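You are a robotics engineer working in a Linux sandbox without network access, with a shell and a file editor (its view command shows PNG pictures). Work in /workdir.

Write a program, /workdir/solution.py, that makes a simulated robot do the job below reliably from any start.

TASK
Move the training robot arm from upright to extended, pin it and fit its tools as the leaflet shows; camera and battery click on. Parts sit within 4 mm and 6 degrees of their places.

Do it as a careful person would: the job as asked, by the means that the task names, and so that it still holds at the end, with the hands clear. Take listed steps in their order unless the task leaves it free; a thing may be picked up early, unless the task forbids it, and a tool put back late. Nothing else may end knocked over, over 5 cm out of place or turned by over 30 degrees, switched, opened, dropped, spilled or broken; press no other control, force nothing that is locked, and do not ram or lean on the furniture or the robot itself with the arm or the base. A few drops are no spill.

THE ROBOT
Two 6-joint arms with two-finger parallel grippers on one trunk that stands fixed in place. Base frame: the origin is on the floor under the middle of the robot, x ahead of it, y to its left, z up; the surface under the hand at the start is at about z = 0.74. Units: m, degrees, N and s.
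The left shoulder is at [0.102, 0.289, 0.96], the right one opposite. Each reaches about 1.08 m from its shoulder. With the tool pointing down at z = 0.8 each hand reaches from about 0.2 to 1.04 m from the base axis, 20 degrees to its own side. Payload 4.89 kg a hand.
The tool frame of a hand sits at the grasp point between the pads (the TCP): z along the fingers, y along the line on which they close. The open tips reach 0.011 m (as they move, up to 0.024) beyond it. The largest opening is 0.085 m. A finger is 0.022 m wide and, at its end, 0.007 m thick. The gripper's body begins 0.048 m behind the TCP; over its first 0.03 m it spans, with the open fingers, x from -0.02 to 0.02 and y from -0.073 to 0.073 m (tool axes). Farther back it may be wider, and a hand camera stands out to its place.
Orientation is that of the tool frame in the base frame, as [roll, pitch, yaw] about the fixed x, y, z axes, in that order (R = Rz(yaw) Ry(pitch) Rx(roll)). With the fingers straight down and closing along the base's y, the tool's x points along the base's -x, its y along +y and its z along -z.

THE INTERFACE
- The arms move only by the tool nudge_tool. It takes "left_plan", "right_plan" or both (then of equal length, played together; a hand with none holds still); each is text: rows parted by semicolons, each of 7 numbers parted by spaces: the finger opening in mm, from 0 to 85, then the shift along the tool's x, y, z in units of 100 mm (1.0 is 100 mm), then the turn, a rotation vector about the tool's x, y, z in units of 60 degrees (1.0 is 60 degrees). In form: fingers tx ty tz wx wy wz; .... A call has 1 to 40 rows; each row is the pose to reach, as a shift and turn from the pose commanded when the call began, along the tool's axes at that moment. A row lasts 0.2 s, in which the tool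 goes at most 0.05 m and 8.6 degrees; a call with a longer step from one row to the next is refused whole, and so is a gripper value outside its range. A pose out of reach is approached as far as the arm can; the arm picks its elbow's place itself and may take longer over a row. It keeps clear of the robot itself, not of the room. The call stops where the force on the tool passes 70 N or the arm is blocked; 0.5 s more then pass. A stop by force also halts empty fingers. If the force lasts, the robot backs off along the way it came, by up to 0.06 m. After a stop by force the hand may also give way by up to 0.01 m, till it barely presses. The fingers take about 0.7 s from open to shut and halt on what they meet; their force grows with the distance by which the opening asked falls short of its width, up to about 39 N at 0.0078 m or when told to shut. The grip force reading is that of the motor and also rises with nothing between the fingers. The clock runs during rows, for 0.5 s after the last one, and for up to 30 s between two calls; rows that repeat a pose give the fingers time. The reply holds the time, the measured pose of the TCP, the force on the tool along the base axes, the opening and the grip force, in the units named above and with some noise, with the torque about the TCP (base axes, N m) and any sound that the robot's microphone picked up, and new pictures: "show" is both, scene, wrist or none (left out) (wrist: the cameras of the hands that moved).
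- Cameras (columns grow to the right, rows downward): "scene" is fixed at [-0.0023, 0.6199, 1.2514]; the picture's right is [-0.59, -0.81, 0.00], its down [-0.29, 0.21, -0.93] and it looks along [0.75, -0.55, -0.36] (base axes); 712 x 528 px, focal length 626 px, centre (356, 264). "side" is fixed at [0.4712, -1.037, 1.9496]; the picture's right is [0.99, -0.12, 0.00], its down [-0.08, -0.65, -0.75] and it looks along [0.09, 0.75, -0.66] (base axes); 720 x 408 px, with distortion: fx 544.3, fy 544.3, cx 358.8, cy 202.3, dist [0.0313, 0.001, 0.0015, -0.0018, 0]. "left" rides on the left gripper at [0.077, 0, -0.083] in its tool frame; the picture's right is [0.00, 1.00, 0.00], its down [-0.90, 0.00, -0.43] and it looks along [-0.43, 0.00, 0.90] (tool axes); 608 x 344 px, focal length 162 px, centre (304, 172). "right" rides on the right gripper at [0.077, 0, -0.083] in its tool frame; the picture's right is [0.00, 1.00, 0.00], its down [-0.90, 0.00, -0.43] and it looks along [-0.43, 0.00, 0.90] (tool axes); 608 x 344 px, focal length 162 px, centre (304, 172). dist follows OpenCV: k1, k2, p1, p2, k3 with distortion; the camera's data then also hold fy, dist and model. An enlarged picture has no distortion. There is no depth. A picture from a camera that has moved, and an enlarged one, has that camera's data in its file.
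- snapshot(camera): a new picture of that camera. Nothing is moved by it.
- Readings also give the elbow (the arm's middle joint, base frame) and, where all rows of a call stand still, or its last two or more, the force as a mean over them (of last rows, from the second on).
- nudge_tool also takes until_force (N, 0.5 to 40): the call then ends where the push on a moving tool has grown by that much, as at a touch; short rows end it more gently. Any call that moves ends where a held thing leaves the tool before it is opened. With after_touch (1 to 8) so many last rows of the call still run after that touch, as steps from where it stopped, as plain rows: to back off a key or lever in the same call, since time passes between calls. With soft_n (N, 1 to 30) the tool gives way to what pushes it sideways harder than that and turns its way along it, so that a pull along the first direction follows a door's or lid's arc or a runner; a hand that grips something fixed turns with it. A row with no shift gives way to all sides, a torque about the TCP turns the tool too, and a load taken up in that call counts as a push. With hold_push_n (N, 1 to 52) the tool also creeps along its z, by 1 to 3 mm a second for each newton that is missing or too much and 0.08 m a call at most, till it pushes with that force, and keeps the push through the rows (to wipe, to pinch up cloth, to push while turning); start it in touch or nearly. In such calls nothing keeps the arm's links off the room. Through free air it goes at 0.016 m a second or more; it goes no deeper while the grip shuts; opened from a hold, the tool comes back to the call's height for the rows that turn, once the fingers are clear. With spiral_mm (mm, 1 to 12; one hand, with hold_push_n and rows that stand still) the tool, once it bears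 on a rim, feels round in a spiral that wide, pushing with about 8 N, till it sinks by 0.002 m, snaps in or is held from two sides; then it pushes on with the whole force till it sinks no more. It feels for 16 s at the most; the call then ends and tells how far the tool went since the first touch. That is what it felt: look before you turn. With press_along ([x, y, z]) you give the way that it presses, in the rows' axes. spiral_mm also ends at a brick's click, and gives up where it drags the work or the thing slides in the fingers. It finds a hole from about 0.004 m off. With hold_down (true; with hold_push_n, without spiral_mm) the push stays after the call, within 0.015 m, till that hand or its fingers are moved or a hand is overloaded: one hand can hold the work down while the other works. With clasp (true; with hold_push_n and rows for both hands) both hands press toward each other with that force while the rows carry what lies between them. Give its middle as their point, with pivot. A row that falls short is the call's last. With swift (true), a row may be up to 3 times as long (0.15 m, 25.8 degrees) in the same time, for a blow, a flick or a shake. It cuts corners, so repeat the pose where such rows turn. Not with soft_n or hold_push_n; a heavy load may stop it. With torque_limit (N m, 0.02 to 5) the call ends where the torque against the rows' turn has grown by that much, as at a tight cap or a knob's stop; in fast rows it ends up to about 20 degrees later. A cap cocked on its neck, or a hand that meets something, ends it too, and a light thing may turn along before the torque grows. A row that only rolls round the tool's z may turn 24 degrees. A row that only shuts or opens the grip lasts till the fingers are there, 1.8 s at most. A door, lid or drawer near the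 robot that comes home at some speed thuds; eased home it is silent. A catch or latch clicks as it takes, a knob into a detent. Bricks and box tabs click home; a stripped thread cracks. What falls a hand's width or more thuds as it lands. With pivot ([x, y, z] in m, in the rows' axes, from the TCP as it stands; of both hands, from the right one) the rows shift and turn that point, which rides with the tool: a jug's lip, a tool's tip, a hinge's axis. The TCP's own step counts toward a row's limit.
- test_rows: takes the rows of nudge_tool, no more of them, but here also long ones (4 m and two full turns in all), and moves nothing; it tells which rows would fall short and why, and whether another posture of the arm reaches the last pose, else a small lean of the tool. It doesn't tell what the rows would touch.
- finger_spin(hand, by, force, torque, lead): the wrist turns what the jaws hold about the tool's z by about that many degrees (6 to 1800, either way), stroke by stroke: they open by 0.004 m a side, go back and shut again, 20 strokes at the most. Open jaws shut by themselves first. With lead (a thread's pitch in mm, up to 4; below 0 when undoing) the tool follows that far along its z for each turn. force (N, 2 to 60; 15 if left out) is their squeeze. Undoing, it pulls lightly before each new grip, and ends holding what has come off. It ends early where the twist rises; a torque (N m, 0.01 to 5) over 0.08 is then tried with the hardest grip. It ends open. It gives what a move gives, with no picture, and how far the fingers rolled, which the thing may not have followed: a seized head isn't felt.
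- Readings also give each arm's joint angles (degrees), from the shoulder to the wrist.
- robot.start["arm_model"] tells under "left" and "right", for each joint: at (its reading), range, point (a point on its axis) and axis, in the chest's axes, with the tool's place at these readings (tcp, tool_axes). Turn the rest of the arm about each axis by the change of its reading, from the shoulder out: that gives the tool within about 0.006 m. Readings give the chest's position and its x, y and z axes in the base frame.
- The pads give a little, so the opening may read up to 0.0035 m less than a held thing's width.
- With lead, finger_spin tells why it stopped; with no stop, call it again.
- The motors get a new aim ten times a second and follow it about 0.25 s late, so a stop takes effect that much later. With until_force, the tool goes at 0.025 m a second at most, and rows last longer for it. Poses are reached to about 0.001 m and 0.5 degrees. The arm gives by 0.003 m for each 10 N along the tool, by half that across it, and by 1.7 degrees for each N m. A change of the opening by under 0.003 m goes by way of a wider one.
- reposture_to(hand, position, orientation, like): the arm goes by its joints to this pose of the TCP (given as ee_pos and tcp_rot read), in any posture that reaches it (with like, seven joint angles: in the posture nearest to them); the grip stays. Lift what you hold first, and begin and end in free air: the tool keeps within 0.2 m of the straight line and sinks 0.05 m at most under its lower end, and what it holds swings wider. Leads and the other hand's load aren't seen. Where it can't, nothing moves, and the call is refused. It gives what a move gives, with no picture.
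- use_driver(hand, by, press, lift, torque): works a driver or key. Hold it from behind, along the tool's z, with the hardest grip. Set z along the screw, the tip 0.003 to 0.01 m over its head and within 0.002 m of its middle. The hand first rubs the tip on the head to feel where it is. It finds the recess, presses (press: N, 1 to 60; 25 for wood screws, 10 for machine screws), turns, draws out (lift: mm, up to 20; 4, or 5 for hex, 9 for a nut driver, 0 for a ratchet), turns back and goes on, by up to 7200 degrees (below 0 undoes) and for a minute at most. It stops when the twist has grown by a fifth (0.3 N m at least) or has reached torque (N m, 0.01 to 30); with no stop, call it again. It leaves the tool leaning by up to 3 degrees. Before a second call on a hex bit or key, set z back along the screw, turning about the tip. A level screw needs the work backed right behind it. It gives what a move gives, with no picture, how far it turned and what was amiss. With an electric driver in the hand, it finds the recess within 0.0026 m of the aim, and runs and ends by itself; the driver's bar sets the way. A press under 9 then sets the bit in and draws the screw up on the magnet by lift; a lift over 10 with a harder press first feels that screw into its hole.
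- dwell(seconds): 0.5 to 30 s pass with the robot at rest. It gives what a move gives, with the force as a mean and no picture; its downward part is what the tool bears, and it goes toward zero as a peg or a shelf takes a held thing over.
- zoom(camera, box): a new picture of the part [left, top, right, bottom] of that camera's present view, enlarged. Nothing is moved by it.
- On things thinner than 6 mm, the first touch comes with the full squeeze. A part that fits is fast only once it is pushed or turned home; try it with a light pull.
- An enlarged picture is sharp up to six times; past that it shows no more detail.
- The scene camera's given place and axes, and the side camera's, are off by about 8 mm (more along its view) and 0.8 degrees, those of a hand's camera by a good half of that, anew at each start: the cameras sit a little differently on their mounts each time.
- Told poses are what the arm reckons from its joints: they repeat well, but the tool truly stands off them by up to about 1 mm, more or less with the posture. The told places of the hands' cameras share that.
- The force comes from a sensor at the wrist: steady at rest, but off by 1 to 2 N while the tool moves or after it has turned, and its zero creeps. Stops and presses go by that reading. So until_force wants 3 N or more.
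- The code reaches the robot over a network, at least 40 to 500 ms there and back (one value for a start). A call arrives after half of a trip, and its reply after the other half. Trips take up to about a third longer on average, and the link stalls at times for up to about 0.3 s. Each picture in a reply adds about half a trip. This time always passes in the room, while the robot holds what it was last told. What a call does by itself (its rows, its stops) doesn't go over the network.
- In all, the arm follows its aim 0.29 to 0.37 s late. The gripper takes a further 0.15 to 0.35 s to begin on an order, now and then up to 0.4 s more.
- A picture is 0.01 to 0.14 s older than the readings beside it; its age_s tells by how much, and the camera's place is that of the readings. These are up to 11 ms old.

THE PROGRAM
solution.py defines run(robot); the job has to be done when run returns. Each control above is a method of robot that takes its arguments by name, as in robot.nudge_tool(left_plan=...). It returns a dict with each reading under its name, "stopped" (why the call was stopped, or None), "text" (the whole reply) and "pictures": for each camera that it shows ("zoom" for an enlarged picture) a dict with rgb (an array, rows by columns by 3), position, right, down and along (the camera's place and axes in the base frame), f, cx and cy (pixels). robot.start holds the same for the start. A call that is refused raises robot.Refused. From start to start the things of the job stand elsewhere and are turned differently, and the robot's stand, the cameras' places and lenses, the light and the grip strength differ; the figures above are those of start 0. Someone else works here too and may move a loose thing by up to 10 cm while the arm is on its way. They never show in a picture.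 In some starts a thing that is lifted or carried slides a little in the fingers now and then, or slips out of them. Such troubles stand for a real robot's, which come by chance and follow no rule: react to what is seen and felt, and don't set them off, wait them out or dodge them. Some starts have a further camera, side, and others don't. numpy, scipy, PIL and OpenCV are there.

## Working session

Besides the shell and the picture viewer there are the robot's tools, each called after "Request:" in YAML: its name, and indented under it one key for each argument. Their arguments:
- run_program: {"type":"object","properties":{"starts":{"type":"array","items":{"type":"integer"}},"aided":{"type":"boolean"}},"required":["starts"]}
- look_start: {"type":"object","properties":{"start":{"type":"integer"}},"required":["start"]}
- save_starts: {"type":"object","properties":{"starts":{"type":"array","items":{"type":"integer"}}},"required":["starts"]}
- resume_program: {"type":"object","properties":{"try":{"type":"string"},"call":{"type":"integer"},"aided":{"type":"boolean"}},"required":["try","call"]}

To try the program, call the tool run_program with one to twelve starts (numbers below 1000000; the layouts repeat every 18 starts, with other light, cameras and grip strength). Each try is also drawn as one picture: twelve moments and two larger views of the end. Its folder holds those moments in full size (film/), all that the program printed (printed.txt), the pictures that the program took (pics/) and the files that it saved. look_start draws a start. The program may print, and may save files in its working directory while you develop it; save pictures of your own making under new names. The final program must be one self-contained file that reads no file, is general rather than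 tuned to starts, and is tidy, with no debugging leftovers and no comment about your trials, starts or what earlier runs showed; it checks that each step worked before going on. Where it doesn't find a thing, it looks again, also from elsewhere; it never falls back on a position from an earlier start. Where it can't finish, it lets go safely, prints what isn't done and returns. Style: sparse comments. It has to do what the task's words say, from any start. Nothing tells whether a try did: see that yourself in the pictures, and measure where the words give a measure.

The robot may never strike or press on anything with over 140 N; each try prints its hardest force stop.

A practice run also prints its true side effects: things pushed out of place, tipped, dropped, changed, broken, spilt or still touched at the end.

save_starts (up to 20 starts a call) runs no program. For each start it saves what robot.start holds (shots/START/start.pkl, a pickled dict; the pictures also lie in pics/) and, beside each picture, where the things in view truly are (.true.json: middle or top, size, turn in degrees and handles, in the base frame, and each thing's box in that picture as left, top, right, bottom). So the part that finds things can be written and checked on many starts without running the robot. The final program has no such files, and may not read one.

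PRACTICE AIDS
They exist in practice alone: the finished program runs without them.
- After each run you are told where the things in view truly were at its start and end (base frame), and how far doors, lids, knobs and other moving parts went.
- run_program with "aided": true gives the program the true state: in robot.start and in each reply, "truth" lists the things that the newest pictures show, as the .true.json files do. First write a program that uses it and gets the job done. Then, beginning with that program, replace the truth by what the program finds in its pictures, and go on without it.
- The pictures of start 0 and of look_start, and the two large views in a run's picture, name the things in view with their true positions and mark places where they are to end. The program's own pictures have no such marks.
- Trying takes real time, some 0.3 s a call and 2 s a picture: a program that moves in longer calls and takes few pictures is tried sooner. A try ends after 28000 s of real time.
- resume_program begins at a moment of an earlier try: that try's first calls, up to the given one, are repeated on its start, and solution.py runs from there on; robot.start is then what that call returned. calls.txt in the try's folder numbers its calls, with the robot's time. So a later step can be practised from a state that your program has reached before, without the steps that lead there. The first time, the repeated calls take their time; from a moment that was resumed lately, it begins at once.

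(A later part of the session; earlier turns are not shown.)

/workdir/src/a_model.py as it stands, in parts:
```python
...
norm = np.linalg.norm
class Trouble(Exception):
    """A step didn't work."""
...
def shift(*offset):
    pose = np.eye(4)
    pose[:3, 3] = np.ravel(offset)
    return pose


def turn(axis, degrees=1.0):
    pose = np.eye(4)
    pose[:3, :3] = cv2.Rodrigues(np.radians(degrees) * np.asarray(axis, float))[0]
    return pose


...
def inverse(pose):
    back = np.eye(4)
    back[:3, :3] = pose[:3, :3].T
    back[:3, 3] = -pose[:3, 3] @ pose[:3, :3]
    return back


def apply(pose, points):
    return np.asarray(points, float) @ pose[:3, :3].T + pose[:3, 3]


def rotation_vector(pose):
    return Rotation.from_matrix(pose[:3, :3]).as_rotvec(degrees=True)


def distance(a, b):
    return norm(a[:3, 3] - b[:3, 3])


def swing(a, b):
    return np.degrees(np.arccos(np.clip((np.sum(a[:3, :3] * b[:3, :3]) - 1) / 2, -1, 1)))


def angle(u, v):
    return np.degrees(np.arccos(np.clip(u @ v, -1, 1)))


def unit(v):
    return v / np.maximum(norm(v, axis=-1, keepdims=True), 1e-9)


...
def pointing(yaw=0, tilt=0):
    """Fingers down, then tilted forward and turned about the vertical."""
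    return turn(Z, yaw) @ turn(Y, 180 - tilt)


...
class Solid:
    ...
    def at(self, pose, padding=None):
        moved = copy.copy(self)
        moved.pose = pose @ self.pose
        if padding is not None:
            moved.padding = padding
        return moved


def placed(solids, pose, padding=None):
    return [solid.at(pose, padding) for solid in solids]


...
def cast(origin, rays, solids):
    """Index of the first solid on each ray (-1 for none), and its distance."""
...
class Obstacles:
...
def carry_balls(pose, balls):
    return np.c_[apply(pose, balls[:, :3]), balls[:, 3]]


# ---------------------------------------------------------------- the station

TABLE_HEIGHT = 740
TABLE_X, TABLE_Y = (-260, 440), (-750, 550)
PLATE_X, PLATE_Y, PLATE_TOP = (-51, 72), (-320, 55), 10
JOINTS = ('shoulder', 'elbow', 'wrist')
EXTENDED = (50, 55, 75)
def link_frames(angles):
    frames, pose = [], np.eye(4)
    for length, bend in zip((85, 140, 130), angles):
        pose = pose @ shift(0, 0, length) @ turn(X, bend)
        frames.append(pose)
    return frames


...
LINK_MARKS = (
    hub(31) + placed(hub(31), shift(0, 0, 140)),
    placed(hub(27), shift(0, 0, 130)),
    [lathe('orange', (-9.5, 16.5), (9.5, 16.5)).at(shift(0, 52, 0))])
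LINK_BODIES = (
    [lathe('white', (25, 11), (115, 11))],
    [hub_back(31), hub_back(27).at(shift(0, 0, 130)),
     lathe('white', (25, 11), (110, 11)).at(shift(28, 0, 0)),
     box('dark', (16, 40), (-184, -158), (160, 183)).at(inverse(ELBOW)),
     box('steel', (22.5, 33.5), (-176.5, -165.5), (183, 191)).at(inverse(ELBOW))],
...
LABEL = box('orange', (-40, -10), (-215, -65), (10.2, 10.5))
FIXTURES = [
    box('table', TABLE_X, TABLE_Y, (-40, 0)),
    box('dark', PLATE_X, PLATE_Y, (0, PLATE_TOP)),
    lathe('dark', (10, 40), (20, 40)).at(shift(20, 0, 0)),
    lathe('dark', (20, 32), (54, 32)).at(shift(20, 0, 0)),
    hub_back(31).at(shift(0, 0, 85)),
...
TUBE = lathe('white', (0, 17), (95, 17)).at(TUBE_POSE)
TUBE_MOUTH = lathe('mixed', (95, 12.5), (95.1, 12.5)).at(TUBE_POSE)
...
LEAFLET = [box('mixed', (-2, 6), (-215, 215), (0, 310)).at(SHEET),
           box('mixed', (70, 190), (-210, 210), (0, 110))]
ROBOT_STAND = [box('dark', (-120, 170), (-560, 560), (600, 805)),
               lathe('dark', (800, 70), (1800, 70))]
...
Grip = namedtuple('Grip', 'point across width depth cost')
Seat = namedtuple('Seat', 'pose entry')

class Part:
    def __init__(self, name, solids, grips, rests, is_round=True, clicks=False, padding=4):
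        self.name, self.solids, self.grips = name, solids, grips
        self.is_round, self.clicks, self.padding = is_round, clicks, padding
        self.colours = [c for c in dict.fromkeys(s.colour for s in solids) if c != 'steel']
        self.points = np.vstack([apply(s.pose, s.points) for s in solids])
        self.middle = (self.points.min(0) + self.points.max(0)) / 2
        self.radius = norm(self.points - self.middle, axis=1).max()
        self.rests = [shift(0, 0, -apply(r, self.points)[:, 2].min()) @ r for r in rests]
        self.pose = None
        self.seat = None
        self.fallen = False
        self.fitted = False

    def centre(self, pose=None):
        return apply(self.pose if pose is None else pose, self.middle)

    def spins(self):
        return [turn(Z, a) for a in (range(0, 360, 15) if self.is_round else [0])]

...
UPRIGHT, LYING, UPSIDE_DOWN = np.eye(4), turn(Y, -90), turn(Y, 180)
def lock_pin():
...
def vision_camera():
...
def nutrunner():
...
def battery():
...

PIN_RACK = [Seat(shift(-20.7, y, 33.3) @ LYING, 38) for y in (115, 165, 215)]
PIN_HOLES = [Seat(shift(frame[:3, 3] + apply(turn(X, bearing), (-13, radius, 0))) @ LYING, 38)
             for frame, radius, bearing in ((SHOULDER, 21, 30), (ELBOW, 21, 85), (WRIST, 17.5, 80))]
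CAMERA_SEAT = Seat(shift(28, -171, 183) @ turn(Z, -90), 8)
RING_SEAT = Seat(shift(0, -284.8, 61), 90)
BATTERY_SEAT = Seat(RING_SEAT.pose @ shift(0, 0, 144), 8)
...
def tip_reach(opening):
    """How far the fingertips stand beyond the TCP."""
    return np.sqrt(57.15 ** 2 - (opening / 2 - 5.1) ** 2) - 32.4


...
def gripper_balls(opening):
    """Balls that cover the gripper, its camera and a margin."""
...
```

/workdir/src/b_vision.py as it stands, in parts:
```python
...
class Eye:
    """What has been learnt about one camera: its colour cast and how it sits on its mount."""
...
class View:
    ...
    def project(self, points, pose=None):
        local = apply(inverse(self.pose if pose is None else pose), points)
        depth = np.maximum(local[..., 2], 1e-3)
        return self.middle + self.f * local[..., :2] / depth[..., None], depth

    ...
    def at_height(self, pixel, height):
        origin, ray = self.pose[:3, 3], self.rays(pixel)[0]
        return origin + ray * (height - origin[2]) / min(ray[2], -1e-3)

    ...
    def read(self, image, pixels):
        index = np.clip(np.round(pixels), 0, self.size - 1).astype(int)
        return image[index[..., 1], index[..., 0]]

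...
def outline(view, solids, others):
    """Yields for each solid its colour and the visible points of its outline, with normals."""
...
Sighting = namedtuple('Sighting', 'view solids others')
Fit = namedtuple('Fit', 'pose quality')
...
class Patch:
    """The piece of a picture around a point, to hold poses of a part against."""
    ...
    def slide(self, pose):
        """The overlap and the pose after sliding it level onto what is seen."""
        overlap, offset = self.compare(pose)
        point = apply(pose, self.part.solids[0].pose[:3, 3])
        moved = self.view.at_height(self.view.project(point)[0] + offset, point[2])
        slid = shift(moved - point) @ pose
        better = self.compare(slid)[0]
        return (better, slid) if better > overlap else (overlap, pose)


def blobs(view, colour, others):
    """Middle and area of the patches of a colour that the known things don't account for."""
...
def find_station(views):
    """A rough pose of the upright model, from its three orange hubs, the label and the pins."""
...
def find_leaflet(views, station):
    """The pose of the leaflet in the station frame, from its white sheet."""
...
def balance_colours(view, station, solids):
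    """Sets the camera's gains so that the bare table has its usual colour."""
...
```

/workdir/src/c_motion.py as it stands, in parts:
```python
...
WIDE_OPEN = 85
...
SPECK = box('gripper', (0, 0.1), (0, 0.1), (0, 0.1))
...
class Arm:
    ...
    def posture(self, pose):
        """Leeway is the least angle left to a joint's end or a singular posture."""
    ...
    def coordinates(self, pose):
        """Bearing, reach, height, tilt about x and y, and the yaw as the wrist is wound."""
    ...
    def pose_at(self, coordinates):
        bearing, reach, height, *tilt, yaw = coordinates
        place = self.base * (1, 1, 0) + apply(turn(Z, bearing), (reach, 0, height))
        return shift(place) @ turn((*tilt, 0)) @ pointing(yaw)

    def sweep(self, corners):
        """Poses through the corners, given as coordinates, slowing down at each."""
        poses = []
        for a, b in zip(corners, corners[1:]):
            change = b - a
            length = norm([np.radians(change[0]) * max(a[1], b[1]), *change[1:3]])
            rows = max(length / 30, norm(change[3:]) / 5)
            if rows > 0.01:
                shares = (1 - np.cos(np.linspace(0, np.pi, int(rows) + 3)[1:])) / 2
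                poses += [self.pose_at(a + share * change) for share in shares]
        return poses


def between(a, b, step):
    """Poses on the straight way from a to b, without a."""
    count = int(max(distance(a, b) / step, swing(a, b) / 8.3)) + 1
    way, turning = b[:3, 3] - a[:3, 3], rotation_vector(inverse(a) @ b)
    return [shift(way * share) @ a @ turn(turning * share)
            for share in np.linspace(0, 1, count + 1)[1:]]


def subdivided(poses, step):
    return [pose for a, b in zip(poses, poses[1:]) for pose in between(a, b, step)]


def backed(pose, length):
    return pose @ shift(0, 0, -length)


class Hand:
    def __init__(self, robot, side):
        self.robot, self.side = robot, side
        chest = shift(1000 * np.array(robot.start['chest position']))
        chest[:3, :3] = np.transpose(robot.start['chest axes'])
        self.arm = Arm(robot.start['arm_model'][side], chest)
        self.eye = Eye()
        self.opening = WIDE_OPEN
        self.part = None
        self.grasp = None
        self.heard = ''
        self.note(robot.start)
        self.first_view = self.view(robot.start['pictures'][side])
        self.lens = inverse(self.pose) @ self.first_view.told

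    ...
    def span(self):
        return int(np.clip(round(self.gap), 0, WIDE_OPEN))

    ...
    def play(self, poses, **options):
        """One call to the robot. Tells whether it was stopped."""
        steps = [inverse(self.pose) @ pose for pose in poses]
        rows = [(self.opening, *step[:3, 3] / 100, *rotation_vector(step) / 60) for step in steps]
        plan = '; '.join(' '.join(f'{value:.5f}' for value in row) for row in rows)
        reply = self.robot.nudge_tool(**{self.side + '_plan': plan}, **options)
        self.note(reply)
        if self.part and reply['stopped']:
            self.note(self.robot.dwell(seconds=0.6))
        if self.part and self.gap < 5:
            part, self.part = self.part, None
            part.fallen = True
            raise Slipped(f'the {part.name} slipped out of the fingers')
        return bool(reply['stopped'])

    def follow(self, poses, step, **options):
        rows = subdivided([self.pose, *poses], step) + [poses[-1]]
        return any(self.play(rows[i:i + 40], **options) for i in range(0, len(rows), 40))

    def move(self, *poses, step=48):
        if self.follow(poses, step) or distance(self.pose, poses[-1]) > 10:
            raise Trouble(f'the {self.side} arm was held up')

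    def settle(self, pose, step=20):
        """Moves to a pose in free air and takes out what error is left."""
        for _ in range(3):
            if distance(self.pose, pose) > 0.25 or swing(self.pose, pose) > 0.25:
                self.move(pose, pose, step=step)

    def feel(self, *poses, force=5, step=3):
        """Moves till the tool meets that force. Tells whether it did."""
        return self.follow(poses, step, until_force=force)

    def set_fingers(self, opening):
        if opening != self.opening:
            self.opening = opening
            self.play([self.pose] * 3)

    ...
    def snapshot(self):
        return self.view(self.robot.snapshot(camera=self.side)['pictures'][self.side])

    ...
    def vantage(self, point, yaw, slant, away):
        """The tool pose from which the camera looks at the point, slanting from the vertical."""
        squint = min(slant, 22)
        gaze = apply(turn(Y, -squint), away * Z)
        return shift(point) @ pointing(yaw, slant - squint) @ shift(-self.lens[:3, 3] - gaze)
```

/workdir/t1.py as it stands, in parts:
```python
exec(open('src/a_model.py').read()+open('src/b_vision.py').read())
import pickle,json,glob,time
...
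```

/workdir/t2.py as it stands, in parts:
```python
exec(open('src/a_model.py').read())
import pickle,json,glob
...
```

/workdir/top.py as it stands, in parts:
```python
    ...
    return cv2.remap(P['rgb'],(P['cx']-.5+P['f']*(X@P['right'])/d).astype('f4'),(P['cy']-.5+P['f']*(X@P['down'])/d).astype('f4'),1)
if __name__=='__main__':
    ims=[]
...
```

```bash
cd /workdir && python3 - <<'E'
import re
p='src/c_motion.py';s=open(p).read()
s=s.replace("""        rows = subdivided([self.pose, *poses], step) + [poses[-1]]
        return any(self.play(rows[i:i + 40], **options) for i in range(0, len(rows), 40))

    def move(self, *poses, step=48):
        if self.follow(poses, step) or distance(self.pose, poses[-1]) > 10:
            raise Trouble(f'the {self.side} arm was held up')
""","""        rows = subdivided([self.pose, *poses], step) + [poses[-1]]
        while rows:
            batch, rows = rows[:40], rows[40:]
            if self.play(batch, **options):
                return True
            if not options and distance(self.pose, batch[-1]) > 10:
                raise Trouble(f'the {self.side} arm fell short')
        return False

    def move(self, *poses, step=45):
        if self.follow(poses, step):
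            raise Trouble(f'the {self.side} arm was stopped')
""")
s=s.replace("length / 30, norm(change[3:]) / 5)","length / 28, norm(change[3:]) / 5)").replace("/ 8.3))","/ 8))")
s=s.replace("""        reply = self.robot.nudge_tool(**{self.side + '_plan': plan}, **options)
""","""        try:
            reply = self.robot.nudge_tool(**{self.side + '_plan': plan}, **options)
        except self.robot.Refused as refusal:
            raise Trouble(f'a move was refused: {refusal}') from refusal
""")
open(p,'w').write(s)
p='src/a_model.py';s=open(p).read()
s=s.replace("Seat = namedtuple('Seat', 'pose entry')","Seat = namedtuple('Seat', 'pose entry out', defaults=(0, Z))")
s=s.replace("Seat(shift(-20.7, y, 33.3) @ LYING, 38)","Seat(shift(-20.7, y, 33.3) @ turn(Y, -92), 38, -X)")
s=s.replace("""PIN_HOLES = [Seat(shift(frame[:3, 3] + apply(turn(X, bearing), (-13, radius, 0))) @ LYING, 38)
""","""PIN_HOLES = [Seat(shift(frame[:3, 3] + apply(turn(X, bearing), (-13, radius, 0))) @ LYING, 38, -X)
""")
s=s.replace("""        self.middle = (self.points.min(0)""","""        self.balls = np.pad(self.points[::3], ((0, 0), (0, 1)))
        self.middle = (self.points.min(0)""")
open(p,'w').write(s)
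E
cat > src/d_place.py <<'E'
# ---------------------------------------------------------------- the workplace

CROSSING_HEIGHT = TABLE_HEIGHT + 170
HOVER = 70
MAX_TILT = 63
GRIP_ANGLES = (0, -15, 15, -30, 30, -45, 45, -60, 60, -70, 70, -90, 90, -135, 135)
Approach = namedtuple('Approach', 'cost pose opening', defaults=(np.inf, None, None))


class Workplace:
    """What is known of the things on the table, and the free ways between them."""

    def __init__(self, hands, station):
        self.hands, self.station = hands, station
        self.leaflet = []
        self.angles = [0, 0, 0]
        self.parts = []

    def move_station(self, pose):
        change, self.station = pose @ inverse(self.station), pose
        for part in self.parts:
            if part.seat:
                part.pose = change @ part.pose

    def links(self, groups):
        frames = link_frames(self.angles)
        return [solid for solids, frame in zip(groups, frames) for solid in placed(solids, frame)]

    def marks(self):
        return self.links(LINK_MARKS) + [LABEL]

    def solids(self, *without, marks=True):
        fixed = FIXTURES + [TUBE, TUBE_MOUTH] + self.leaflet + self.links(LINK_BODIES)
        solids = placed(fixed + (self.marks() if marks else []), self.station) + ROBOT_STAND
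        for part in self.parts:
            if part.pose is not None and part not in without:
                solids += placed(part.solids, part.pose, 0 if part.seat else part.padding)
        return solids

    def loose_parts(self):
        return [part for part in self.parts if not part.seat
                and not any(hand.part is part for hand in self.hands)]

    def floor(self, point):
        """The height of the table or the base plate under a point; None off the table."""
        x, y, _ = apply(inverse(self.station), point)
        for (x0, x1), (y0, y1), top in ((PLATE_X, PLATE_Y, PLATE_TOP), (TABLE_X, TABLE_Y, 0)):
            if x0 < x < x1 and y0 < y < y1:
                return self.station[2, 3] + top
        return None

    def way_out(self, seat, extra):
        return self.station[:3, :3] @ seat.out * (seat.entry + extra) if seat else extra * Z

    def obstacles(self, hand, *without):
        other, = (h for h in self.hands if h is not hand)
        gripper = np.array([(0, 0, -40, 80), (30, 0, -110, 85), (0, 0, -180, 50)])
        balls = np.vstack([other.arm.posture(other.pose).balls, carry_balls(other.pose, gripper)])
        arm = [SPECK.at(shift(ball[:3]), ball[3] + 25) for ball in balls]
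        return Obstacles(self.solids(hand.part, *without) + arm)

    @staticmethod
    def room(hand, obstacles, poses, balls):
        """How far each obstacle stays from hand and arm in these poses, and the arm's leeway."""
        postures = [hand.arm.posture(pose) for pose in poses]
        swept = [carry_balls(pose, balls) for pose in poses] + [p.balls for p in postures]
        return obstacles.gaps(np.vstack(swept)), min(p.leeway for p in postures)

    def route(self, hand, goal):
        """The poses up and across to a place over the goal, and those down to it."""
        obstacles, balls, arm = self.obstacles(hand), hand.balls(), hand.arm
        at_ends, end_leeway = self.room(hand, obstacles, [hand.pose, goal], balls)
        needed = np.minimum(np.minimum(at_ends - 1, 0.75 * at_ends), 20)
        start, end = arm.coordinates(hand.pose), arm.coordinates(goal)
        level = max(start[2], end[2])
        if norm((goal - hand.pose)[:2, 3]) > 60:
            level = max(level, *(CROSSING_HEIGHT + pose[2, 3] - lowest(carry_balls(pose, balls))
                                 for pose in (hand.pose, goal)))
        for rise, reach in itertools.product((0, 40, 90, 150, 230), (np.inf, 600, 450, 330)):
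            high = [np.r_[c[:2], level + rise, c[3:]] for c in (start, end)]
            drawn_in = [np.r_[c[0], min(c[1], reach), c[2:]] for c in high]
            across, down = arm.sweep([start, high[0], *drawn_in, high[1]]), arm.sweep([high[1], end])
            poses = subdivided([hand.pose, *across, *down, goal], 24)
            gaps, leeway = self.room(hand, obstacles, poses, balls)
            if np.all(gaps > needed) and leeway > min(end_leeway - 1, 6):
                return across, down
        return None

    def approach(self, hand, obstacles, poses, width, way_out, limit=np.inf):
        """The best of these tool poses for taking or leaving a part of that width."""
        def awkwardness(pose):
            tilt = angle(pose[:3, 2], -Z)
            turned = angle(pose[:3, 1], self.station[:3, 1])
            return tilt / 20 + turned / 70 + 8 * abs(pose[2, 1]) if tilt < MAX_TILT else np.inf

        best = Approach()
        for pose in sorted(poses, key=awkwardness):
            if awkwardness(pose) >= min(best.cost, limit):
                break
            carrying = [shift(share * way_out) @ pose for share in (0, 0.33, 0.67, 1)]
            shut, leeway = self.room(hand, obstacles, carrying, gripper_balls(width))
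            if shut.min() < 0.8 or leeway < 10:
                continue
            coming = [backed(pose, length) for length in (0, 12, 25, 45, HOVER)]
            for slack, tightness in ((22, 0), (12, 1), (7, 2.5)):
                gaps, free = self.room(hand, obstacles, coming, gripper_balls(width + slack))
                crowding = np.sort(np.maximum(12 - np.minimum(gaps, shut), 0))[-2:].sum() / 4
                cost = awkwardness(pose) + tightness + crowding + max(30 - leeway, 0) / 8
                if gaps.min() > 0.8 and free > 10 and cost < best.cost:
                    best = Approach(cost, pose, width + slack)
        return best

    def leave(self, hand, obstacles, part, seat, tool, width, limit=np.inf):
        poses = [self.station @ seat.pose @ spin @ tool for spin in part.spins()]
        return self.approach(hand, obstacles, poses, width, self.way_out(seat, 20), limit)

    def take(self, hand, part, seat, pose=None, without=None):
        """The best way to take a part such that it can be put in the seat, and its width."""
        obstacles, itself = self.obstacles(hand, part, without), Obstacles(part.solids)
        pose = part.pose if pose is None else pose
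        best, width = Approach(), None
        for grip, slant in itertools.product(part.grips, GRIP_ANGLES):
            tool = (shift(grip.point) @ pointing(grip.across, slant)
                    @ shift(0, 0, grip.depth - tip_reach(grip.width)))
            if itself.gaps(carry_balls(tool, gripper_balls(grip.width + 7))).min() < 0:
                continue
            start = self.approach(hand, obstacles, [pose @ spin @ tool for spin in part.spins()],
                                  grip.width, self.way_out(part.seat, 10), best.cost - grip.cost)
            cost = grip.cost + start.cost
            if cost < best.cost:
                cost += self.leave(hand, obstacles, part, seat, tool, grip.width,
                                   best.cost - cost).cost
            if cost < best.cost:
                best, width = start._replace(cost=cost), grip.width
        return best, width

    def free_places(self, part):
        """Seats on the open table, in the part's ways of resting."""
        obstacles = Obstacles([s for s in self.solids(part) if s.colour != 'table'])

        def space(spot):
            return obstacles.gaps(np.array([(*apply(self.station, (*spot, 15)), 0)])).min()

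        spots = sorted(itertools.product((-170, -140), range(-440, 100, 60)), key=space)[:-5:-1]
        for rest, spot, yaw in itertools.product(part.rests, spots, (0, 180, 90, -90)):
            attitude = turn(Z, yaw) @ rest
            yield Seat(shift(*spot - part.centre(attitude)[:2], 0) @ attitude)

    def resting_poses(self, part, view, pixel):
        """Poses in which the part could rest where that pixel is, the best match first."""
        mark = part.solids[0].pose[:3, 3]
        highest = self.station[2, 3] + apply(part.rests[0], mark)[2]
        patch = Patch(view, part, view.at_height(pixel, highest), self.solids(part))
        found = []
        for rest in part.rests if part.fallen else part.rests[:1]:
            yaws = [0] if part.is_round and abs(rest[2, 2]) > 0.9 else range(0, 360, 15)
            for yaw, top in itertools.product(yaws, self.station[2, 3] + np.array([0, PLATE_TOP])):
                attitude = turn(Z, yaw) @ rest
                offset = apply(attitude, mark)
                spot = view.at_height(pixel, top + offset[2])
                if self.floor(spot) == top:
                    found.append(patch.slide(shift(spot - offset) @ attitude))
        return sorted(found, key=lambda fit: -fit.quality)

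    def suspects(self, part, view):
        """Rough poses of what looks like the part in a wide picture, the best match first."""
        found = []
        for pixel, area in blobs(view, part.colours[0], self.solids(part))[:25]:
            point = view.at_height(pixel, self.station[2, 3] + 30)
            expected = (part.solids[0].radius * view.f / view.project(point)[1]) ** 2
            if max(0.15 * expected, 5) < area < 12 * expected:
                found += self.resting_poses(part, view, pixel)[:1]
        return sorted((fit for fit in found if fit.quality > 0.3), key=lambda fit: -fit.quality)


E
cat > src/e_job.py <<'E'
# ---------------------------------------------------------------- the job

# The shut fingertips push a spot of each link round, from a little before it to past its stop.
Push = namedtuple('Push', 'spot offset tilts before past')
PUSHES = (Push((0, 30, 140), (0, 7, 0), (45, 25), 5, 7),
          Push((38, 30, 130), (0, 0, 4), (0, 0), 5, 9),
          Push((-12, 56, -8), (0, 7, 4), (0, 0), 11, 18))
UPRIGHT_VIEWS = ((-30, 58), (30, 58))
EXTENDED_VIEWS = ((40, 48), (0, 62), (-40, 48), (0, 25))
GOOD_FIT = 0.6


class Job:
    def __init__(self, robot):
        self.robot = robot
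        self.hands = [Hand(robot, 'left'), Hand(robot, 'right')]
        self.hand = self.hands[0]
        self.room_eyes = {name: Eye() for name in robot.start['pictures']
                          if name not in ('left', 'right')}
        self.place = None
        self.pins = [lock_pin() for _ in PIN_RACK]
        self.tools = [vision_camera(), nutrunner(), battery()]

    def steps(self):
        yield 'find the training arm', self.survey
        for joint, name in enumerate(JOINTS):
            yield f'turn the {name} to its stop', functools.partial(self.extend, joint)
        yield 'check the extended arm', self.check_arm
        for name, pin, hole in zip(JOINTS, self.pins, PIN_HOLES):
            yield f'pin the {name}', functools.partial(self.fit, pin, hole)
        for tool, seat in zip(self.tools, (CAMERA_SEAT, RING_SEAT, BATTERY_SEAT)):
            yield f'fit the {tool.name}', functools.partial(self.fit, tool, seat)
        yield 'take the hands away', self.park

    # ------------------------------------------------------------ getting about

    def travel(self, goal):
        hand = self.hand
        route = self.place.route(hand, goal)
        if not route:
            raise Trouble(f'the {hand.side} arm has no free way')
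        across, down = route
        if down and lowest(carry_balls(goal, hand.balls())) < CROSSING_HEIGHT - 10:
            hand.move(hand.pose, *across)
            self.watch_loose_parts(goal)
            across = []
        hand.move(*across, *down, goal)

    def park(self):
        bearing = 62 * np.sign(self.hand.arm.base[1])
        self.travel(self.hand.arm.pose_at((bearing, 390, 1150, 0, 0, bearing)))

    def change_hands(self):
        self.park()
        self.hand, = (hand for hand in self.hands if hand is not self.hand)
        self.measure_station(EXTENDED_VIEWS, 250)

    def look_at(self, point, yaw=0, slant=22, away=280, part=None):
        """Brings the hand's camera to a free place near the one asked for."""
        hand, place = self.hand, self.place
        obstacles, solids = place.obstacles(hand), place.solids(part, hand.part)
        yaw += rotation_vector(place.station)[2]
        changes = itertools.product((0, 15, -15, 40, -40, 90, -90, 150, -150), (0, -10, -22),
                                    (0, 50, 120))
        for change in sorted(changes, key=lambda c: norm(np.divide(c, (20, 10, 50)))):
            pose = hand.vantage(point, *np.add((yaw, slant, away), change))
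            lens = (pose @ hand.lens)[:3, 3]
            if part and cast(lens, unit(point - lens)[None], solids)[1] < norm(point - lens):
                continue
            gaps, leeway = place.room(hand, obstacles, [pose], hand.balls())
            if gaps.min() > 20 and leeway > 12 and place.route(hand, pose):
                return self.travel(pose)
        raise Trouble('there is no free place to look from')

    # ------------------------------------------------------------ the training arm

    def room_views(self):
        return [View(self.robot.snapshot(camera=name)['pictures'][name], eye)
                for name, eye in self.room_eyes.items()]

    def survey(self):
        views = [View(self.robot.start['pictures'][name], eye)
                 for name, eye in self.room_eyes.items()] + [h.first_view for h in self.hands]
        station = find_station(views)
        if station is None:
            raise Trouble("the training arm isn't in sight")
        place = self.place = Workplace(self.hands, station)
        place.parts = self.pins + self.tools
        for pin, seat in zip(self.pins, PIN_RACK):
            pin.seat, pin.pose = seat, station @ seat.pose
        for view in views:
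            balance_colours(view, station, place.solids())
        place.leaflet = placed(LEAFLET, find_leaflet(views, station), 15)
        middle = apply(station, (0, -20, 0))
        self.hand, nearer = sorted(self.hands, key=lambda hand: -hand.arm.reach(middle))
        self.park()
        self.hand = nearer
        views += self.measure_station(UPRIGHT_VIEWS, 310)
        views += [self.hand.snapshot()] + self.room_views()
        place.leaflet = placed(LEAFLET, find_leaflet(views, place.station), 15)
        for tool in self.tools:
            found = [fit for view in views for fit in place.suspects(tool, view)]
            if found:
                tool.pose = max(found, key=lambda fit: fit.quality).pose

    def measure_station(self, directions, away):
        """Fits the station's pose and the mount of the hand's camera to views from all round."""
        hand, place, views = self.hand, self.place, []
        for yaw, slant in directions:
            marks = apply(place.station, [solid.pose[:3, 3] for solid in place.marks()])
            self.look_at((marks.min(0) + marks.max(0)) / 2, yaw, slant, away)
            views.append(hand.close_up(marks, 45))
        for reaches in ((25, 15, 8), (5, 3, 1.5, 1)):
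            sightings = [Sighting(view, place.marks(), place.solids(marks=False)) for view in views]
            fit = fit_pose(sightings, place.station, (20, 20, 3, 0.1, 0.1, 4), place.station,
                           reaches, hand.eye)
            place.move_station(fit.pose)
        if fit.quality < GOOD_FIT:
            raise Trouble("the training arm doesn't look as expected")
        return views

    def read_joint(self, joint, views):
        place = self.place
        frames = link_frames(place.angles)
        frame = place.station @ frames[joint]
        rest = [[] if link == joint else solids for link, solids in enumerate(LINK_MARKS)]
        others = place.solids(marks=False) + placed(place.links(rest), place.station)
        fit = fit_pose([Sighting(view, LINK_MARKS[joint], others) for view in views], frame,
                       (1, 0.5, 0.5, 15, 0.1, 0.1), frame, (12, 6, 3, 1.5))
        if fit.quality < GOOD_FIT:
            raise Trouble(f"the {JOINTS[joint]} isn't where it was pushed")
        place.angles[joint] += rotation_vector(inverse(frame) @ fit.pose)[0]

    def push(self, joint):
        hand, place, push = self.hand, self.place, PUSHES[joint]

        def tool(lead):
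            frame = link_frames([*place.angles[:joint], lead])[joint]
            tilt = np.interp(lead, (0, EXTENDED[joint]), push.tilts)
            spot = apply(frame, push.spot) + push.offset
            return backed(place.station @ shift(spot) @ pointing(0, tilt), 20)

        leads = np.arange(place.angles[joint] - push.before, EXTENDED[joint] + push.past,
                          np.degrees(2 / norm(push.spot)))
        poses = [tool(lead) for lead in leads]
        last_stretch = max(np.searchsorted(leads, EXTENDED[joint] - push.before), 1)
        hand.set_fingers(0)
        self.travel(backed(poses[0], HOVER))
        if not hand.feel(poses[0], step=5):
            if not hand.feel(*poses[:last_stretch:2], force=12, step=5):
                hand.feel(*poses[last_stretch:], force=8)
            place.angles[joint] = leads[np.argmin([distance(hand.pose, pose) for pose in poses])]
        hand.move(backed(hand.pose, HOVER), step=20)
        hand.set_fingers(WIDE_OPEN)

    def extend(self, joint):
        place = self.place
        for _ in range(3):
            self.push(joint)
            frame = place.station @ link_frames(place.angles)[joint]
            ends = apply(frame, [(0, 0, 0), PUSHES[joint].spot])
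            self.look_at(ends.mean(0), 0, 55, 250)
            self.read_joint(joint, [self.hand.close_up(ends, 45)])
            if abs(place.angles[joint] - EXTENDED[joint]) < 2.5:
                place.angles[joint] = EXTENDED[joint]
                return
        raise Trouble(f'the {JOINTS[joint]} stops at {place.angles[joint]:.0f} degrees')

    def check_arm(self):
        self.measure_station(EXTENDED_VIEWS, 250)

    # ------------------------------------------------------------ finding the parts

    def close_up(self, part, margin):
        return self.hand.close_up(apply(part.pose, part.points), margin)

    def refine(self, part, views, pose, seat=None):
        if seat:
            frame, spread = shift(part.centre(pose) - pose[:3, 3]) @ pose, (1, 1, 4, 1, 1, 2)
        else:
            frame, spread = shift(part.centre(pose)), (8, 8, 0.3, 0.1, 0.1, 12)
        others = self.place.solids(part)
        return fit_pose([Sighting(view, part.solids, others) for view in views], pose, spread, frame)

    def inspect(self, part):
        """Looks closely where the part is thought to be. Tells whether it is there."""
        mark = apply(part.pose, part.solids[0].pose[:3, 3])
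        self.look_at(mark, part=part, away=max(200, CROSSING_HEIGHT + 125 - mark[2]))
        view = self.close_up(part, 35)
        if part.seat:
            fits = [self.refine(part, [view], part.pose, part.seat)]
        else:
            spots = blobs(view, part.colours[0], self.place.solids(part))[:2]
            rough = [fit for pixel, area in spots if area > 100
                     for fit in self.place.resting_poses(part, view, pixel)[:5]]
            fits = [self.refine(part, [view], fit.pose) for fit in rough if fit.quality > 0.3]
        best = max(fits, key=lambda fit: fit.quality, default=Fit(None, 0))
        if best.quality > GOOD_FIT:
            part.pose = best.pose
        return best.quality > GOOD_FIT

    def search_views(self):
        yield self.hand.snapshot()
        yield from self.room_views()

    def find(self, part):
        if part.pose is not None and self.inspect(part):
            return
        part.pose = part.seat = None
        for view in self.search_views():
            for suspect in self.place.suspects(part, view)[:2]:
                part.pose = suspect.pose
                if self.inspect(part):
                    return
                part.pose = None
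        part.fallen = True
        raise Trouble(f"the {part.name} wasn't found")

    def watch_loose_parts(self, goal):
        """Before the hand goes down among the parts: has one of them been moved?"""
        near = [part for part in self.place.loose_parts()
                if part.pose is None or norm((part.pose - goal)[:2, 3]) < 260]
        view, moved = self.hand.snapshot() if near else None, []
        for part in near:
            found = [fit for fit in self.place.suspects(part, view) if fit.quality > 0.5]
            if found and (part.pose is None
                          or min(part.offset(part.pose, fit.pose)[0] for fit in found) > 10):
                part.pose = found[0].pose
                moved += placed(part.solids, part.pose, part.padding)
        if moved:
            poses = between(self.hand.pose, backed(goal, -HOVER), 20)
            if self.place.room(self.hand, Obstacles(moved), poses, self.hand.balls())[0].min() < 30:
                raise Trouble('a part has been moved')

    # ------------------------------------------------------------ fitting the parts

    def pick(self, part, approach, width):
        hand, place = self.hand, self.place
        self.travel(backed(approach.pose, HOVER))
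        fit = self.refine(part, [self.close_up(part, 15)], part.pose, part.seat)
        if fit.quality < GOOD_FIT or part.offset(part.pose, fit.pose)[0] > 5:
            raise Trouble(f'the {part.name} has been moved')
        goal = fit.pose @ inverse(part.pose) @ approach.pose
        part.pose = fit.pose
        hand.set_fingers(approach.opening)
        hand.settle(backed(goal, 40))
        if hand.feel(goal, step=5):
            raise Trouble(f'the fingers met something beside the {part.name}')
        hand.settle(goal)
        hand.set_fingers(0)
        if abs(hand.gap - width) > 3.5:
            hand.set_fingers(approach.opening)
            raise Trouble(f'the fingers missed the {part.name}')
        hand.part, hand.grasp = part, inverse(goal) @ part.pose
        way_out, part.seat = place.way_out(part.seat, 10), None
        if hand.feel(shift(way_out) @ hand.pose, force=15, step=5):
            raise Trouble(f'the {part.name} is stuck')

    def measure_grasp(self):
        hand, part = self.hand, self.hand.part
        sighting = Sighting(self.close_up(part, 15), part.solids, self.place.solids(part))
        fit = fit_pose([sighting], part.pose, (2, 0.2, 2, 0.3, 3, 0.3), backed(hand.pose, -10))
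        if fit.quality < GOOD_FIT:
            raise Trouble(f"the {part.name} can't be made out in the fingers")
        part.pose, hand.grasp = fit.pose, inverse(hand.pose) @ fit.pose

    def insert(self, seat):
        hand, place, part = self.hand, self.place, self.hand.part
        out = place.station[:3, :3] @ seat.out
        leave = place.leave(hand, place.obstacles(hand), part, seat, inverse(hand.grasp), hand.span())
        if leave.pose is None:
            raise Trouble(f"the {part.name} can't be fitted in this grip")
        seated = leave.pose @ hand.grasp
        self.travel(shift(place.way_out(seat, 20)) @ leave.pose)
        self.measure_grasp()
        home = seated @ inverse(hand.grasp)

        def way_left():
            return (hand.pose - home)[:3, 3] @ out

        hand.settle(shift(place.way_out(seat, 5)) @ home, step=5)
        hand.heard = ''
        hand.feel(shift(-8 * out) @ home)
        if part.clicks and way_left() < seat.entry - 1.5:
            hand.feel(shift(-16 * out) @ home, force=20, step=2)
        if way_left() > 2:
            hand.move(shift(place.way_out(seat, 20)) @ home, step=5)
            raise Trouble(f"the {part.name} doesn't go home")
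        hand.part, part.seat, part.pose = None, seat, seated
        hand.set_fingers(leave.opening)
        hand.move(backed(hand.pose, HOVER), step=15)
        hand.set_fingers(WIDE_OPEN)
        fit = self.refine(part, [self.close_up(part, 15)], seated, seat)
        off, askew = part.offset(seated, fit.pose)
        if fit.quality < GOOD_FIT or off > 2.5 or askew > 4:
            raise Trouble(f"the {part.name} doesn't sit right")

    def fit(self, part, seat):
        for _ in range(5):
            try:
                if not self.hand.part:
                    if part.pose is not None:
                        ends = part.pose[:3, 3], (self.place.station @ seat.pose)[:3, 3]
                        far = {h: max(map(h.arm.reach, ends)) for h in self.hands}
                        if far[self.hand] > max(770, min(far.values())):
                            self.change_hands()
                    self.find(part)
                    approach, width = self.place.take(self.hand, part, seat)
                    if not width:
                        raise Trouble(f'no grip on the {part.name}')
                    self.pick(part, approach, width)
                return self.insert(seat)
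            except Trouble as trouble:
                print(f'Trying again: {trouble}.')
                if not self.hand.part:
                    self.hand.move(backed(self.hand.pose, HOVER), step=15)
                    self.hand.set_fingers(WIDE_OPEN)
        raise Trouble('too many attempts failed')


def run(robot):
    job = Job(robot)
    steps = list(job.steps())
    for done, (_, step) in enumerate(steps):
        try:
            step()
        except Trouble as trouble:
            print(f'Stopped: {trouble}. Not done:', '; '.join(name for name, _ in steps[done:]))
            return
    print('The arm is extended and pinned, and its tools are fitted.')
E
python3 - <<'E'
p='src/b_vision.py';s=open(p).read()
s=s.replace("return (better, slid) if better > overlap else (overlap, pose)","return Fit(slid, better) if better > overlap else Fit(pose, overlap)")
s=s.replace('"""The overlap and the pose after sliding it level onto what is seen."""','"""The pose slid level onto what is seen, with the overlap as its quality."""')
open(p,'w').write(s)
p='src/a_model.py';s=open(p).read()
s=s.replace("""

# ---------------------------------------------------------------- the station
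""","""

def lowest(balls):
    return np.min(balls[:, 2] - balls[:, 3])


# ---------------------------------------------------------------- the station
""")
open(p,'w').write(s)
E
cat > dev.py <<'E'


# ================= DEV WRAPPER =================
import pickle as _pk, time as _tm, traceback as _tb, os as _os, sys as _sys
np.set_printoptions(precision=1, suppress=True, linewidth=200)
_S = dict(n=0, truth={}, job=None, draw=None, clock=0)
_NAMES = {'vision camera': 'camera', 'model nutrunner': 'nutrunner', 'round battery': 'battery', 'lock pin': 'pin'}


def _truth(r):
    T = r.get('truth') or []
    pins = [t for t in T if t['name'] == 'lock pin']
    for t in T:
        n = _NAMES.get(t['name'], t['name'])
        old = _S['truth'].get(n)
        job = _S['job']
        if old and n in ('camera', 'nutrunner', 'battery') and job and not (job.hand.part and job.hand.part.name == n):
            d = 1000 * (np.array(t['centre']) - old[0]['centre'])
            if norm(d) > 2.5: print(f"   [{_S['n']}] TRUTH {n} moved by", d, 'to', t['centre'], 'yaw', t.get('yaw'), 'tilt', t.get('tilt'), 'tcp', job.hand.pose[:3, 3])
        _S['truth'][n] = pins if n == 'pin' else [t]


class _Log:
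    def __init__(s, robot, f):
        s._r, s._f, s.start, s.Refused = robot, f, robot.start, robot.Refused
        if f: _pk.dump(robot.start, f)
        _truth(robot.start)

    def __getattr__(s, name):
        def call(**kw):
            r = getattr(s._r, name)(**kw)
            _S['n'] += 1
            _S['clock'] = r.get('clock', _S['clock'])
            if s._f:
                q = dict(r)
                q['pictures'] = {k: dict(p, rgb=cv2.imencode('.png', np.asarray(p['rgb'], np.uint8))[1]) for k, p in r.get('pictures', {}).items()}
                _pk.dump((name, kw, q), s._f); s._f.flush()
            _truth(r)
            if name not in ('zoom', 'snapshot'):
                x = [l[:200] for l in r['text'].split('\n') if not l.startswith(('left_', 'right_', 'chest', 'clock')) and 'joints allow' not in l and 'as much as was asked' not in l]
                if x: print(f"   [{_S['n']}] NOTE", x)
            return r
        return call


def _err(part, pose):
    T = _S['truth'].get(part.name)
    if not T: return ''
    c = part.centre(pose)
    t = min(T, key=lambda t: norm(1000 * np.array(t['centre']) - c))
    return f"err {c - 1000 * np.array(t['centre'])} yaw {np.degrees(np.arctan2(pose[1, 0], pose[0, 0])):.1f}/{t.get('yaw')} tilt {angle(pose[:3, 2], Z):.1f}/{t.get('tilt')}"


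_fit_pose = fit_pose


def fit_pose(sightings, pose, spread, frame, *a, **k):
    f = _fit_pose(sightings, pose, spread, frame, *a, **k)
    job = _S['job']
    who = _sys._getframe(1).f_code.co_name
    if who == 'refine': who = _sys._getframe(2).f_code.co_name
    part = next((p for p in job.place.parts if p.solids is sightings[0].solids), None)
    d = inverse(frame) @ f.pose @ inverse(pose) @ frame
    x = ''
    if part: x = f'{part.name} at {apply(inverse(job.place.station), part.centre(f.pose))} ' + _err(part, f.pose)
    elif who == 'measure_station':
        x = f'station {f.pose[:3, 3]} {rotation_vector(f.pose).round(2).tolist()} mount {job.hand.eye.mount.round(2).tolist()}'
    print(f"   [{_S['n']}] fit {who} q={f.quality:.2f} d={d[:3, 3]}{rotation_vector(d)} {x}")
    if _S['draw']: _S['draw'](sightings, f.pose, who)
    return f


def _trace(cls, name, show):
    old = getattr(cls, name)

    def new(self, *a, **k):
        t = _tm.process_time()
        r = old(self, *a, **k)
        print(f"   [{_S['n']}] {name}", show(self, a, k, r), f'({_tm.process_time() - t:.1f}s)')
        return r
    setattr(cls, name, new)


def _ap(w, a):
    return f'cost {a.cost:.1f} open {a.opening} ' + ('' if a.pose is None else f"coords {_S['job'].hand.arm.coordinates(a.pose)}")


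_trace(Workplace, 'take', lambda s, a, k, r: f'{a[0].side} {a[1].name} width {r[1]} ' + _ap(s, r[0]))
_trace(Hand, 'feel', lambda s, a, k, r: f'{k} hit={r} short {(s.pose - a[-1])[:3, 3]} F {s.force} gap {s.gap:.1f}')
_trace(Job, 'change_hands', lambda s, a, k, r: s.hand.side)
_trace(Job, 'read_joint', lambda s, a, k, r: f"{np.array(s.place.angles)} true {[_S['truth'].get(n, [{}])[0].get('now') for n in ('upper arm', 'forearm', 'wrist ring')]}")
_trace(Job, 'survey', lambda s, a, k, r: s.hand.side + ' ' + ' | '.join(f'{t.name} ' + ('None' if t.pose is None else f'{apply(inverse(s.place.station), t.centre())} ' + _err(t, t.pose)) for t in s.tools))
_steps, _init, _run = Job.steps, Job.__init__, run


def _steps2(self):
    for name, step in _steps(self):
        def f(name=name, step=step):
            print(f"== [{_S['n']}] t={_S['clock']} {name}")
            step()
        yield name, f


def _init2(self, robot):
    _init(self, robot)
    _S['job'] = self


Job.steps, Job.__init__ = _steps2, _init2


def run(robot):
    try:
        _run(_Log(robot, open('log.pkl', 'wb')))
    except Exception:
        _tb.print_exc(file=_sys.stdout)
    print('calls', _S['n'], 'clock', _S['clock'], 'cpu', round(_tm.process_time()))
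E
cat > replay.py <<'E'
"""replay.py RUN [from to]: replays a logged try offline; draws fits of calls from..to into pics/f_*.png"""
import sys,pickle,glob,os
exec(compile(open('main.py').read()+open('dev.py').read(),'solution.py','exec'))
class End(BaseException): pass
class Fake:
    class Refused(Exception): pass
    def __init__(s,run,stop=10**9):
        s.f=open(glob.glob(f'runs/{run}*/log.pkl')[0],'rb');s.start=pickle.load(s.f);s.stop=stop
    def __getattr__(s,name):
        def call(**kw):
            if _S['n']>=s.stop: raise End('stop')
            try: n,k,r=pickle.load(s.f)
            except EOFError: raise End('eof')
            if n!=name or set(k)!=set(kw): raise End(f'diverged at {_S["n"]+1}: {n} {list(k)} vs {name} {list(kw)}')
            for p in r['pictures'].values(): p['rgb']=cv2.imdecode(p['rgb'],1)
            return r
        return call
def overlay(view,solids,others,k=2):
    I=cv2.resize(view.raw.astype(np.uint8),None,fx=k,fy=k,interpolation=cv2.INTER_CUBIC)
    for c,pts,n in outline(view,solids,others):
        for p in view.project(pts)[0]: cv2.circle(I,tuple(int(round(v)) for v in (p+.5)*k-.5),1,(255,0,255),-1)
    return I
def draw(sightings,pose,who):
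    if lo<=_S['n']<=hi:
        for i,(v,s,o) in enumerate(sightings):
            cv2.imwrite(f'pics/f_{_S["n"]}_{i}.png',overlay(v,placed(s,pose),o)[...,::-1])
def replay(run,stop=10**9):
    _S.update(n=0,truth={},job=None)
    try: _run(_Log(Fake(run,stop),None))
    except End as e: print('END',e)
    return _S['job']
def load(run):
    f=open(glob.glob(f'runs/{run}*/log.pkl')[0],'rb');L=[('start',{},pickle.load(f))]
    while True:
        try: L.append(pickle.load(f))
        except EOFError: return L
        for p in L[-1][2]['pictures'].values(): p['rgb']=cv2.imdecode(p['rgb'],1)
if __name__=='__main__':
    lo,hi=(int(sys.argv[2]),int(sys.argv[3])) if len(sys.argv)>3 else (10**9,10**9)
    for f in glob.glob('pics/f_*'): os.remove(f)
    _S['draw']=draw
    replay(sys.argv[1],hi)
E
cat > mk.sh <<'E'
cd /workdir; cat src/*.py > main.py; cat main.py dev.py > solution.py; python3 -m py_compile solution.py
E
sh mk.sh; cat > t3.py <<'E'
exec(open('main.py').read())
import pickle,time
np.set_printoptions(precision=1,suppress=True,linewidth=200)
class R: pass
for s in (0,4,17):
    r=R();r.start=pickle.load(open(f'shots/{s}/start.pkl','rb'))
    for side in('left','right'):
        h=Hand(r,side);p=h.arm.posture(h.pose);c=h.arm.coordinates(h.pose)
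        print(p[:3],p.balls[4],r.start[side+'_elbow'],r.start[side+'_joint angles'],c,distance(h.arm.pose_at(c),h.pose),swing(h.arm.pose_at(c),h.pose),h.lens[:3,3])
t=time.time()
for i in range(100):h.arm.posture(h.pose)
print(time.time()-t)
E
python3 t3.py
```

```text
(np.float64(17.70371854354516), np.float64(-17.703693263022235), np.float64(59.92134309430321)) [  -6.2  391.6 1378.7   48. ] [-0.006, 0.391, 1.3788] [-17.8, -9.7, 0.0, 104.1, 94.4, 90.0, -17.8] [  -0.   439.6 1106.7   -0.     0.1    0. ] 0.0 0.0 [ 76.2  -0.  -83.1]
(np.float64(19.33767975491529), np.float64(-19.337679754915296), np.float64(69.99999999999999)) [ 132.9 -386.7 1377.2   48. ] [0.133, -0.387, 1.3772] [19.4, 10.8, 0.0, 88.4, 99.3, 90.0, 19.4] [  32.6  582.5 1072.7   -0.     0.     0. ] 2.842170943040401e-14 0.0 [ 76.5   0.6 -82.8]
(np.float64(-30.59728634687705), np.float64(30.697286346877057), np.float64(69.99999999999999)) [ 115.1  379.3 1379.4   48. ] [0.115, 0.379, 1.379] [30.6, 9.3, 0.0, 82.3, 91.6, 90.0, 30.6] [ -44.1  575.9 1126.8   -0.    -0.     0.1] 0.0 0.0 [ 76.3   0.3 -83. ]
(np.float64(-30.095858573622966), np.float64(30.09585857362296), np.float64(56.052009252894464)) [ -13.2 -369.4 1375.5   48. ] [-0.0128, -0.37, 1.376] [-30.1, -12.0, 0.0, 107.9, 95.9, 90.0, -30.1] [ -11.6  422.9 1093.3   -0.     0.     0. ] 5.684341886080802e-14 0.0 [ 76.9   0.8 -83.2]
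(np.float64(26.39964814235678), np.float64(-26.399613387504996), np.float64(63.896239835550375)) [   5.5  385.1 1379.9   48. ] [0.0051, 0.385, 1.3802] [-26.4, -8.8, 0.0, 100.2, 91.4, 90.0, -26.5] [   9.   447.5 1128.     0.     0.1    0. ] 5.684341886080802e-14 0.0 [ 76.3   0.2 -83. ]
(np.float64(29.484043074202702), np.float64(-29.484005685742474), np.float64(69.95078190431767)) [ 107.9 -384.9 1380.7   48. ] [0.1079, -0.3851, 1.3811] [29.5, 8.0, 0.0, 84.8, 92.8, 90.0, 29.5] [  43.1  567.1 1120.5    0.    -0.1    0. ] 2.1316282072803006e-14 0.0 [ 76.7   0.7 -82.8]
0.013346195220947266
```

Request:
run_program:
  starts: [0]
  aided: true

```text
start 0: the program ran to its end; ended at 217 s after 98 calls; force stops 0; side effects: ta pin is still touched; picture: runs/009_start0/film.png
truly, at the start (base frame, m): lock pin middle [0.697, 0.415, 0.774], turned -90.0 degrees; lock pin middle [0.697, 0.365, 0.774], turned -90.0 degrees; lock pin middle [0.697, 0.315, 0.774], turned -90.0 degrees; model nutrunner middle [0.602, -0.105, 0.816], turned -94.0 degrees; round battery middle [0.617, -0.036, 0.755], turned -22.0 degrees; vision camera middle [0.577, 0.131, 0.754], turned 169.0 degrees; wrist ring middle [0.71, 0.208, 1.095], turned to -0.0 degrees (shut 0.0, open 75.0); forearm middle [0.738, 0.201, 1.024], turned to -0.0 degrees (shut 0.0, open 55.0); upper arm middle [0.71, 0.2, 0.895], turned to -0.0 degrees (shut 0.0, open 50.0)
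truly, at the end (base frame, m): lock pin middle [0.697, 0.415, 0.774], turned -90.0 degrees; lock pin middle [0.697, 0.365, 0.774], turned -90.0 degrees; lock pin middle [0.65, 0.218, 0.833], turned -90.0 degrees; model nutrunner middle [0.602, -0.105, 0.816], turned -94.0 degrees; round battery middle [0.617, -0.036, 0.755], turned -22.0 degrees; vision camera middle [0.577, 0.131, 0.754], turned 169.0 degrees; upper arm middle [0.71, 0.146, 0.87], turned to 50.0 degrees (shut 0.0, open 50.0); forearm middle [0.738, 0.035, 0.901], turned to 55.0 degrees (shut 0.0, open 55.0); wrist ring middle [0.71, -0.041, 0.881], turned to 75.0 degrees (shut 0.0, open 75.0); leaflet middle [0.944, 0.361, 0.873], turned -75.0 degrees
truly, parts that move: wrist ring turns from 0 (shut) to 75 (open) degrees: -0 at the start, -0 to 75 on the way, 75 at the end; forearm turns from 0 (shut) to 55 (open) degrees: -0 at the start, -0 to 55 on the way, 55 at the end; upper arm turns from 0 (shut) to 50 (open) degrees: -0 at the start, -0 to 50 on the way, 50 at the end
s)
== [36] t=105.4 check the extended arm
   [44] fit measure_station q=0.95 d=[ 0.7 -0.3 -2.4][-0.1 -0.  -0.1] station [711.1 199.9 740.3] [-0.02, -0.02, -0.19] mount [-0.07, -4.64, 5.93, 0.2, -0.12, 0.24]
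   [44] fit measure_station q=0.97 d=[-0.2 -0.   0. ][-0.  0.  0.] station [710.8 199.9 740.3] [-0.02, 0.01, -0.15] mount [-0.3, -4.84, 5.91, 0.15, -0.06, 0.2]
== [44] t=121.9 pin the shoulder
   [46] fit inspect q=0.96 d=[ 0.8 -0.1  0.8][ 0.2  0.6 -0.3] pin at [-13.6 114.9  34.3] err [ 0.6 -0.2  0.6] yaw -169.8/-90.0 tilt 91.3/92
   [46] take left pin width 18 cost 6.4 open 30 coords [ -9.8 622.4 788.7   0.2  -1.3   0. ] (0.2s)
   [49] fit pick q=0.88 d=[0.4 0.1 0.3][0.2 0.7 1.1] pin at [-13.8 115.   34.7] err [ 0.3 -0.1  1. ] yaw 126.2/-90.0 tilt 90.6/92
   [54] feel {'step': 5} hit=False short [-0.2 -0.3  0.4] F [-0.4 -0.4  0.2] gap 29.6 (0.0s)
   [59] feel {'force': 15, 'step': 5} hit=False short [ 0.3 -0.1  0.2] F [ 0.3  0.2 -0.8] gap 18.0 (0.0s)
   [62] fit measure_grasp q=0.93 d=[ 1.   0.  -0.8][-0.   0.6 -0.2] pin at [-64.2  18.5  96. ] err [-1.3 -0.5  2.3] yaw -11.4/-90.0 tilt 89.5/91
   [65] feel {} hit=True short [-44.8   0.8   0.7] F [ 0.1  0.  -0.4] gap 18.0 (0.0s)
Trying again: the pin doesn't go home.
   [68] fit measure_grasp q=0.91 d=[0. 0. 0.][-0.   0.1 -0.1] pin at [-62.3  18.6  95.1] err [-1.4  0.6  2.4] yaw -108.3/-90.0 tilt 90.1/92
   [73] feel {} hit=True short [-22.9   0.2   0.9] F [-0.2  0.5  2.7] gap 17.7 (0.0s)
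Trying again: the pin doesn't go home.
   [76] fit measure_grasp q=0.88 d=[0.2 0.2 0.3][-0.  -0.1 -0. ] pin at [-63.3  18.2  95.4] err [-1.3  0.3  1.8] yaw -169.8/-90.0 tilt 90.3/92
   [81] feel {} hit=True short [-22.6   0.4   0.7] F [-0.5 -0.2  2.2] gap 17.7 (0.0s)
Trying again: the pin doesn't go home.
   [84] fit measure_grasp q=0.96 d=[ 0.1 -0.2 -0.2][ 0.  -0.1  0.2] pin at [-63.8  17.6  95.4] err [-1.9 -0.3  1.7] yaw -8.7/-90.0 tilt 89.9/92
   [89] feel {} hit=True short [-25.4   0.3   0.8] F [1.2 1.  2.8] gap 17.7 (0.0s)
Trying again: the pin doesn't go home.
   [92] fit measure_grasp q=0.94 d=[ 0.1  0.  -0. ][-0.  -0.2  0. ] pin at [-62.6  18.   95.8] err [-1.7  0.   2.1] yaw -98.0/-90.0 tilt 90.0/92
   [97] feel {} hit=True short [-44.7   0.6   0.3] F [-0.1  0.2  0. ] gap 17.7 (0.0s)
Trying again: the pin doesn't go home.
Stopped: too many attempts failed. Not done: pin the shoulder; pin the elbow; pin the wrist; fit the camera; fit the nutrunner; fit the battery; take the hands away
calls 98 clock 217.3 cpu 7
```

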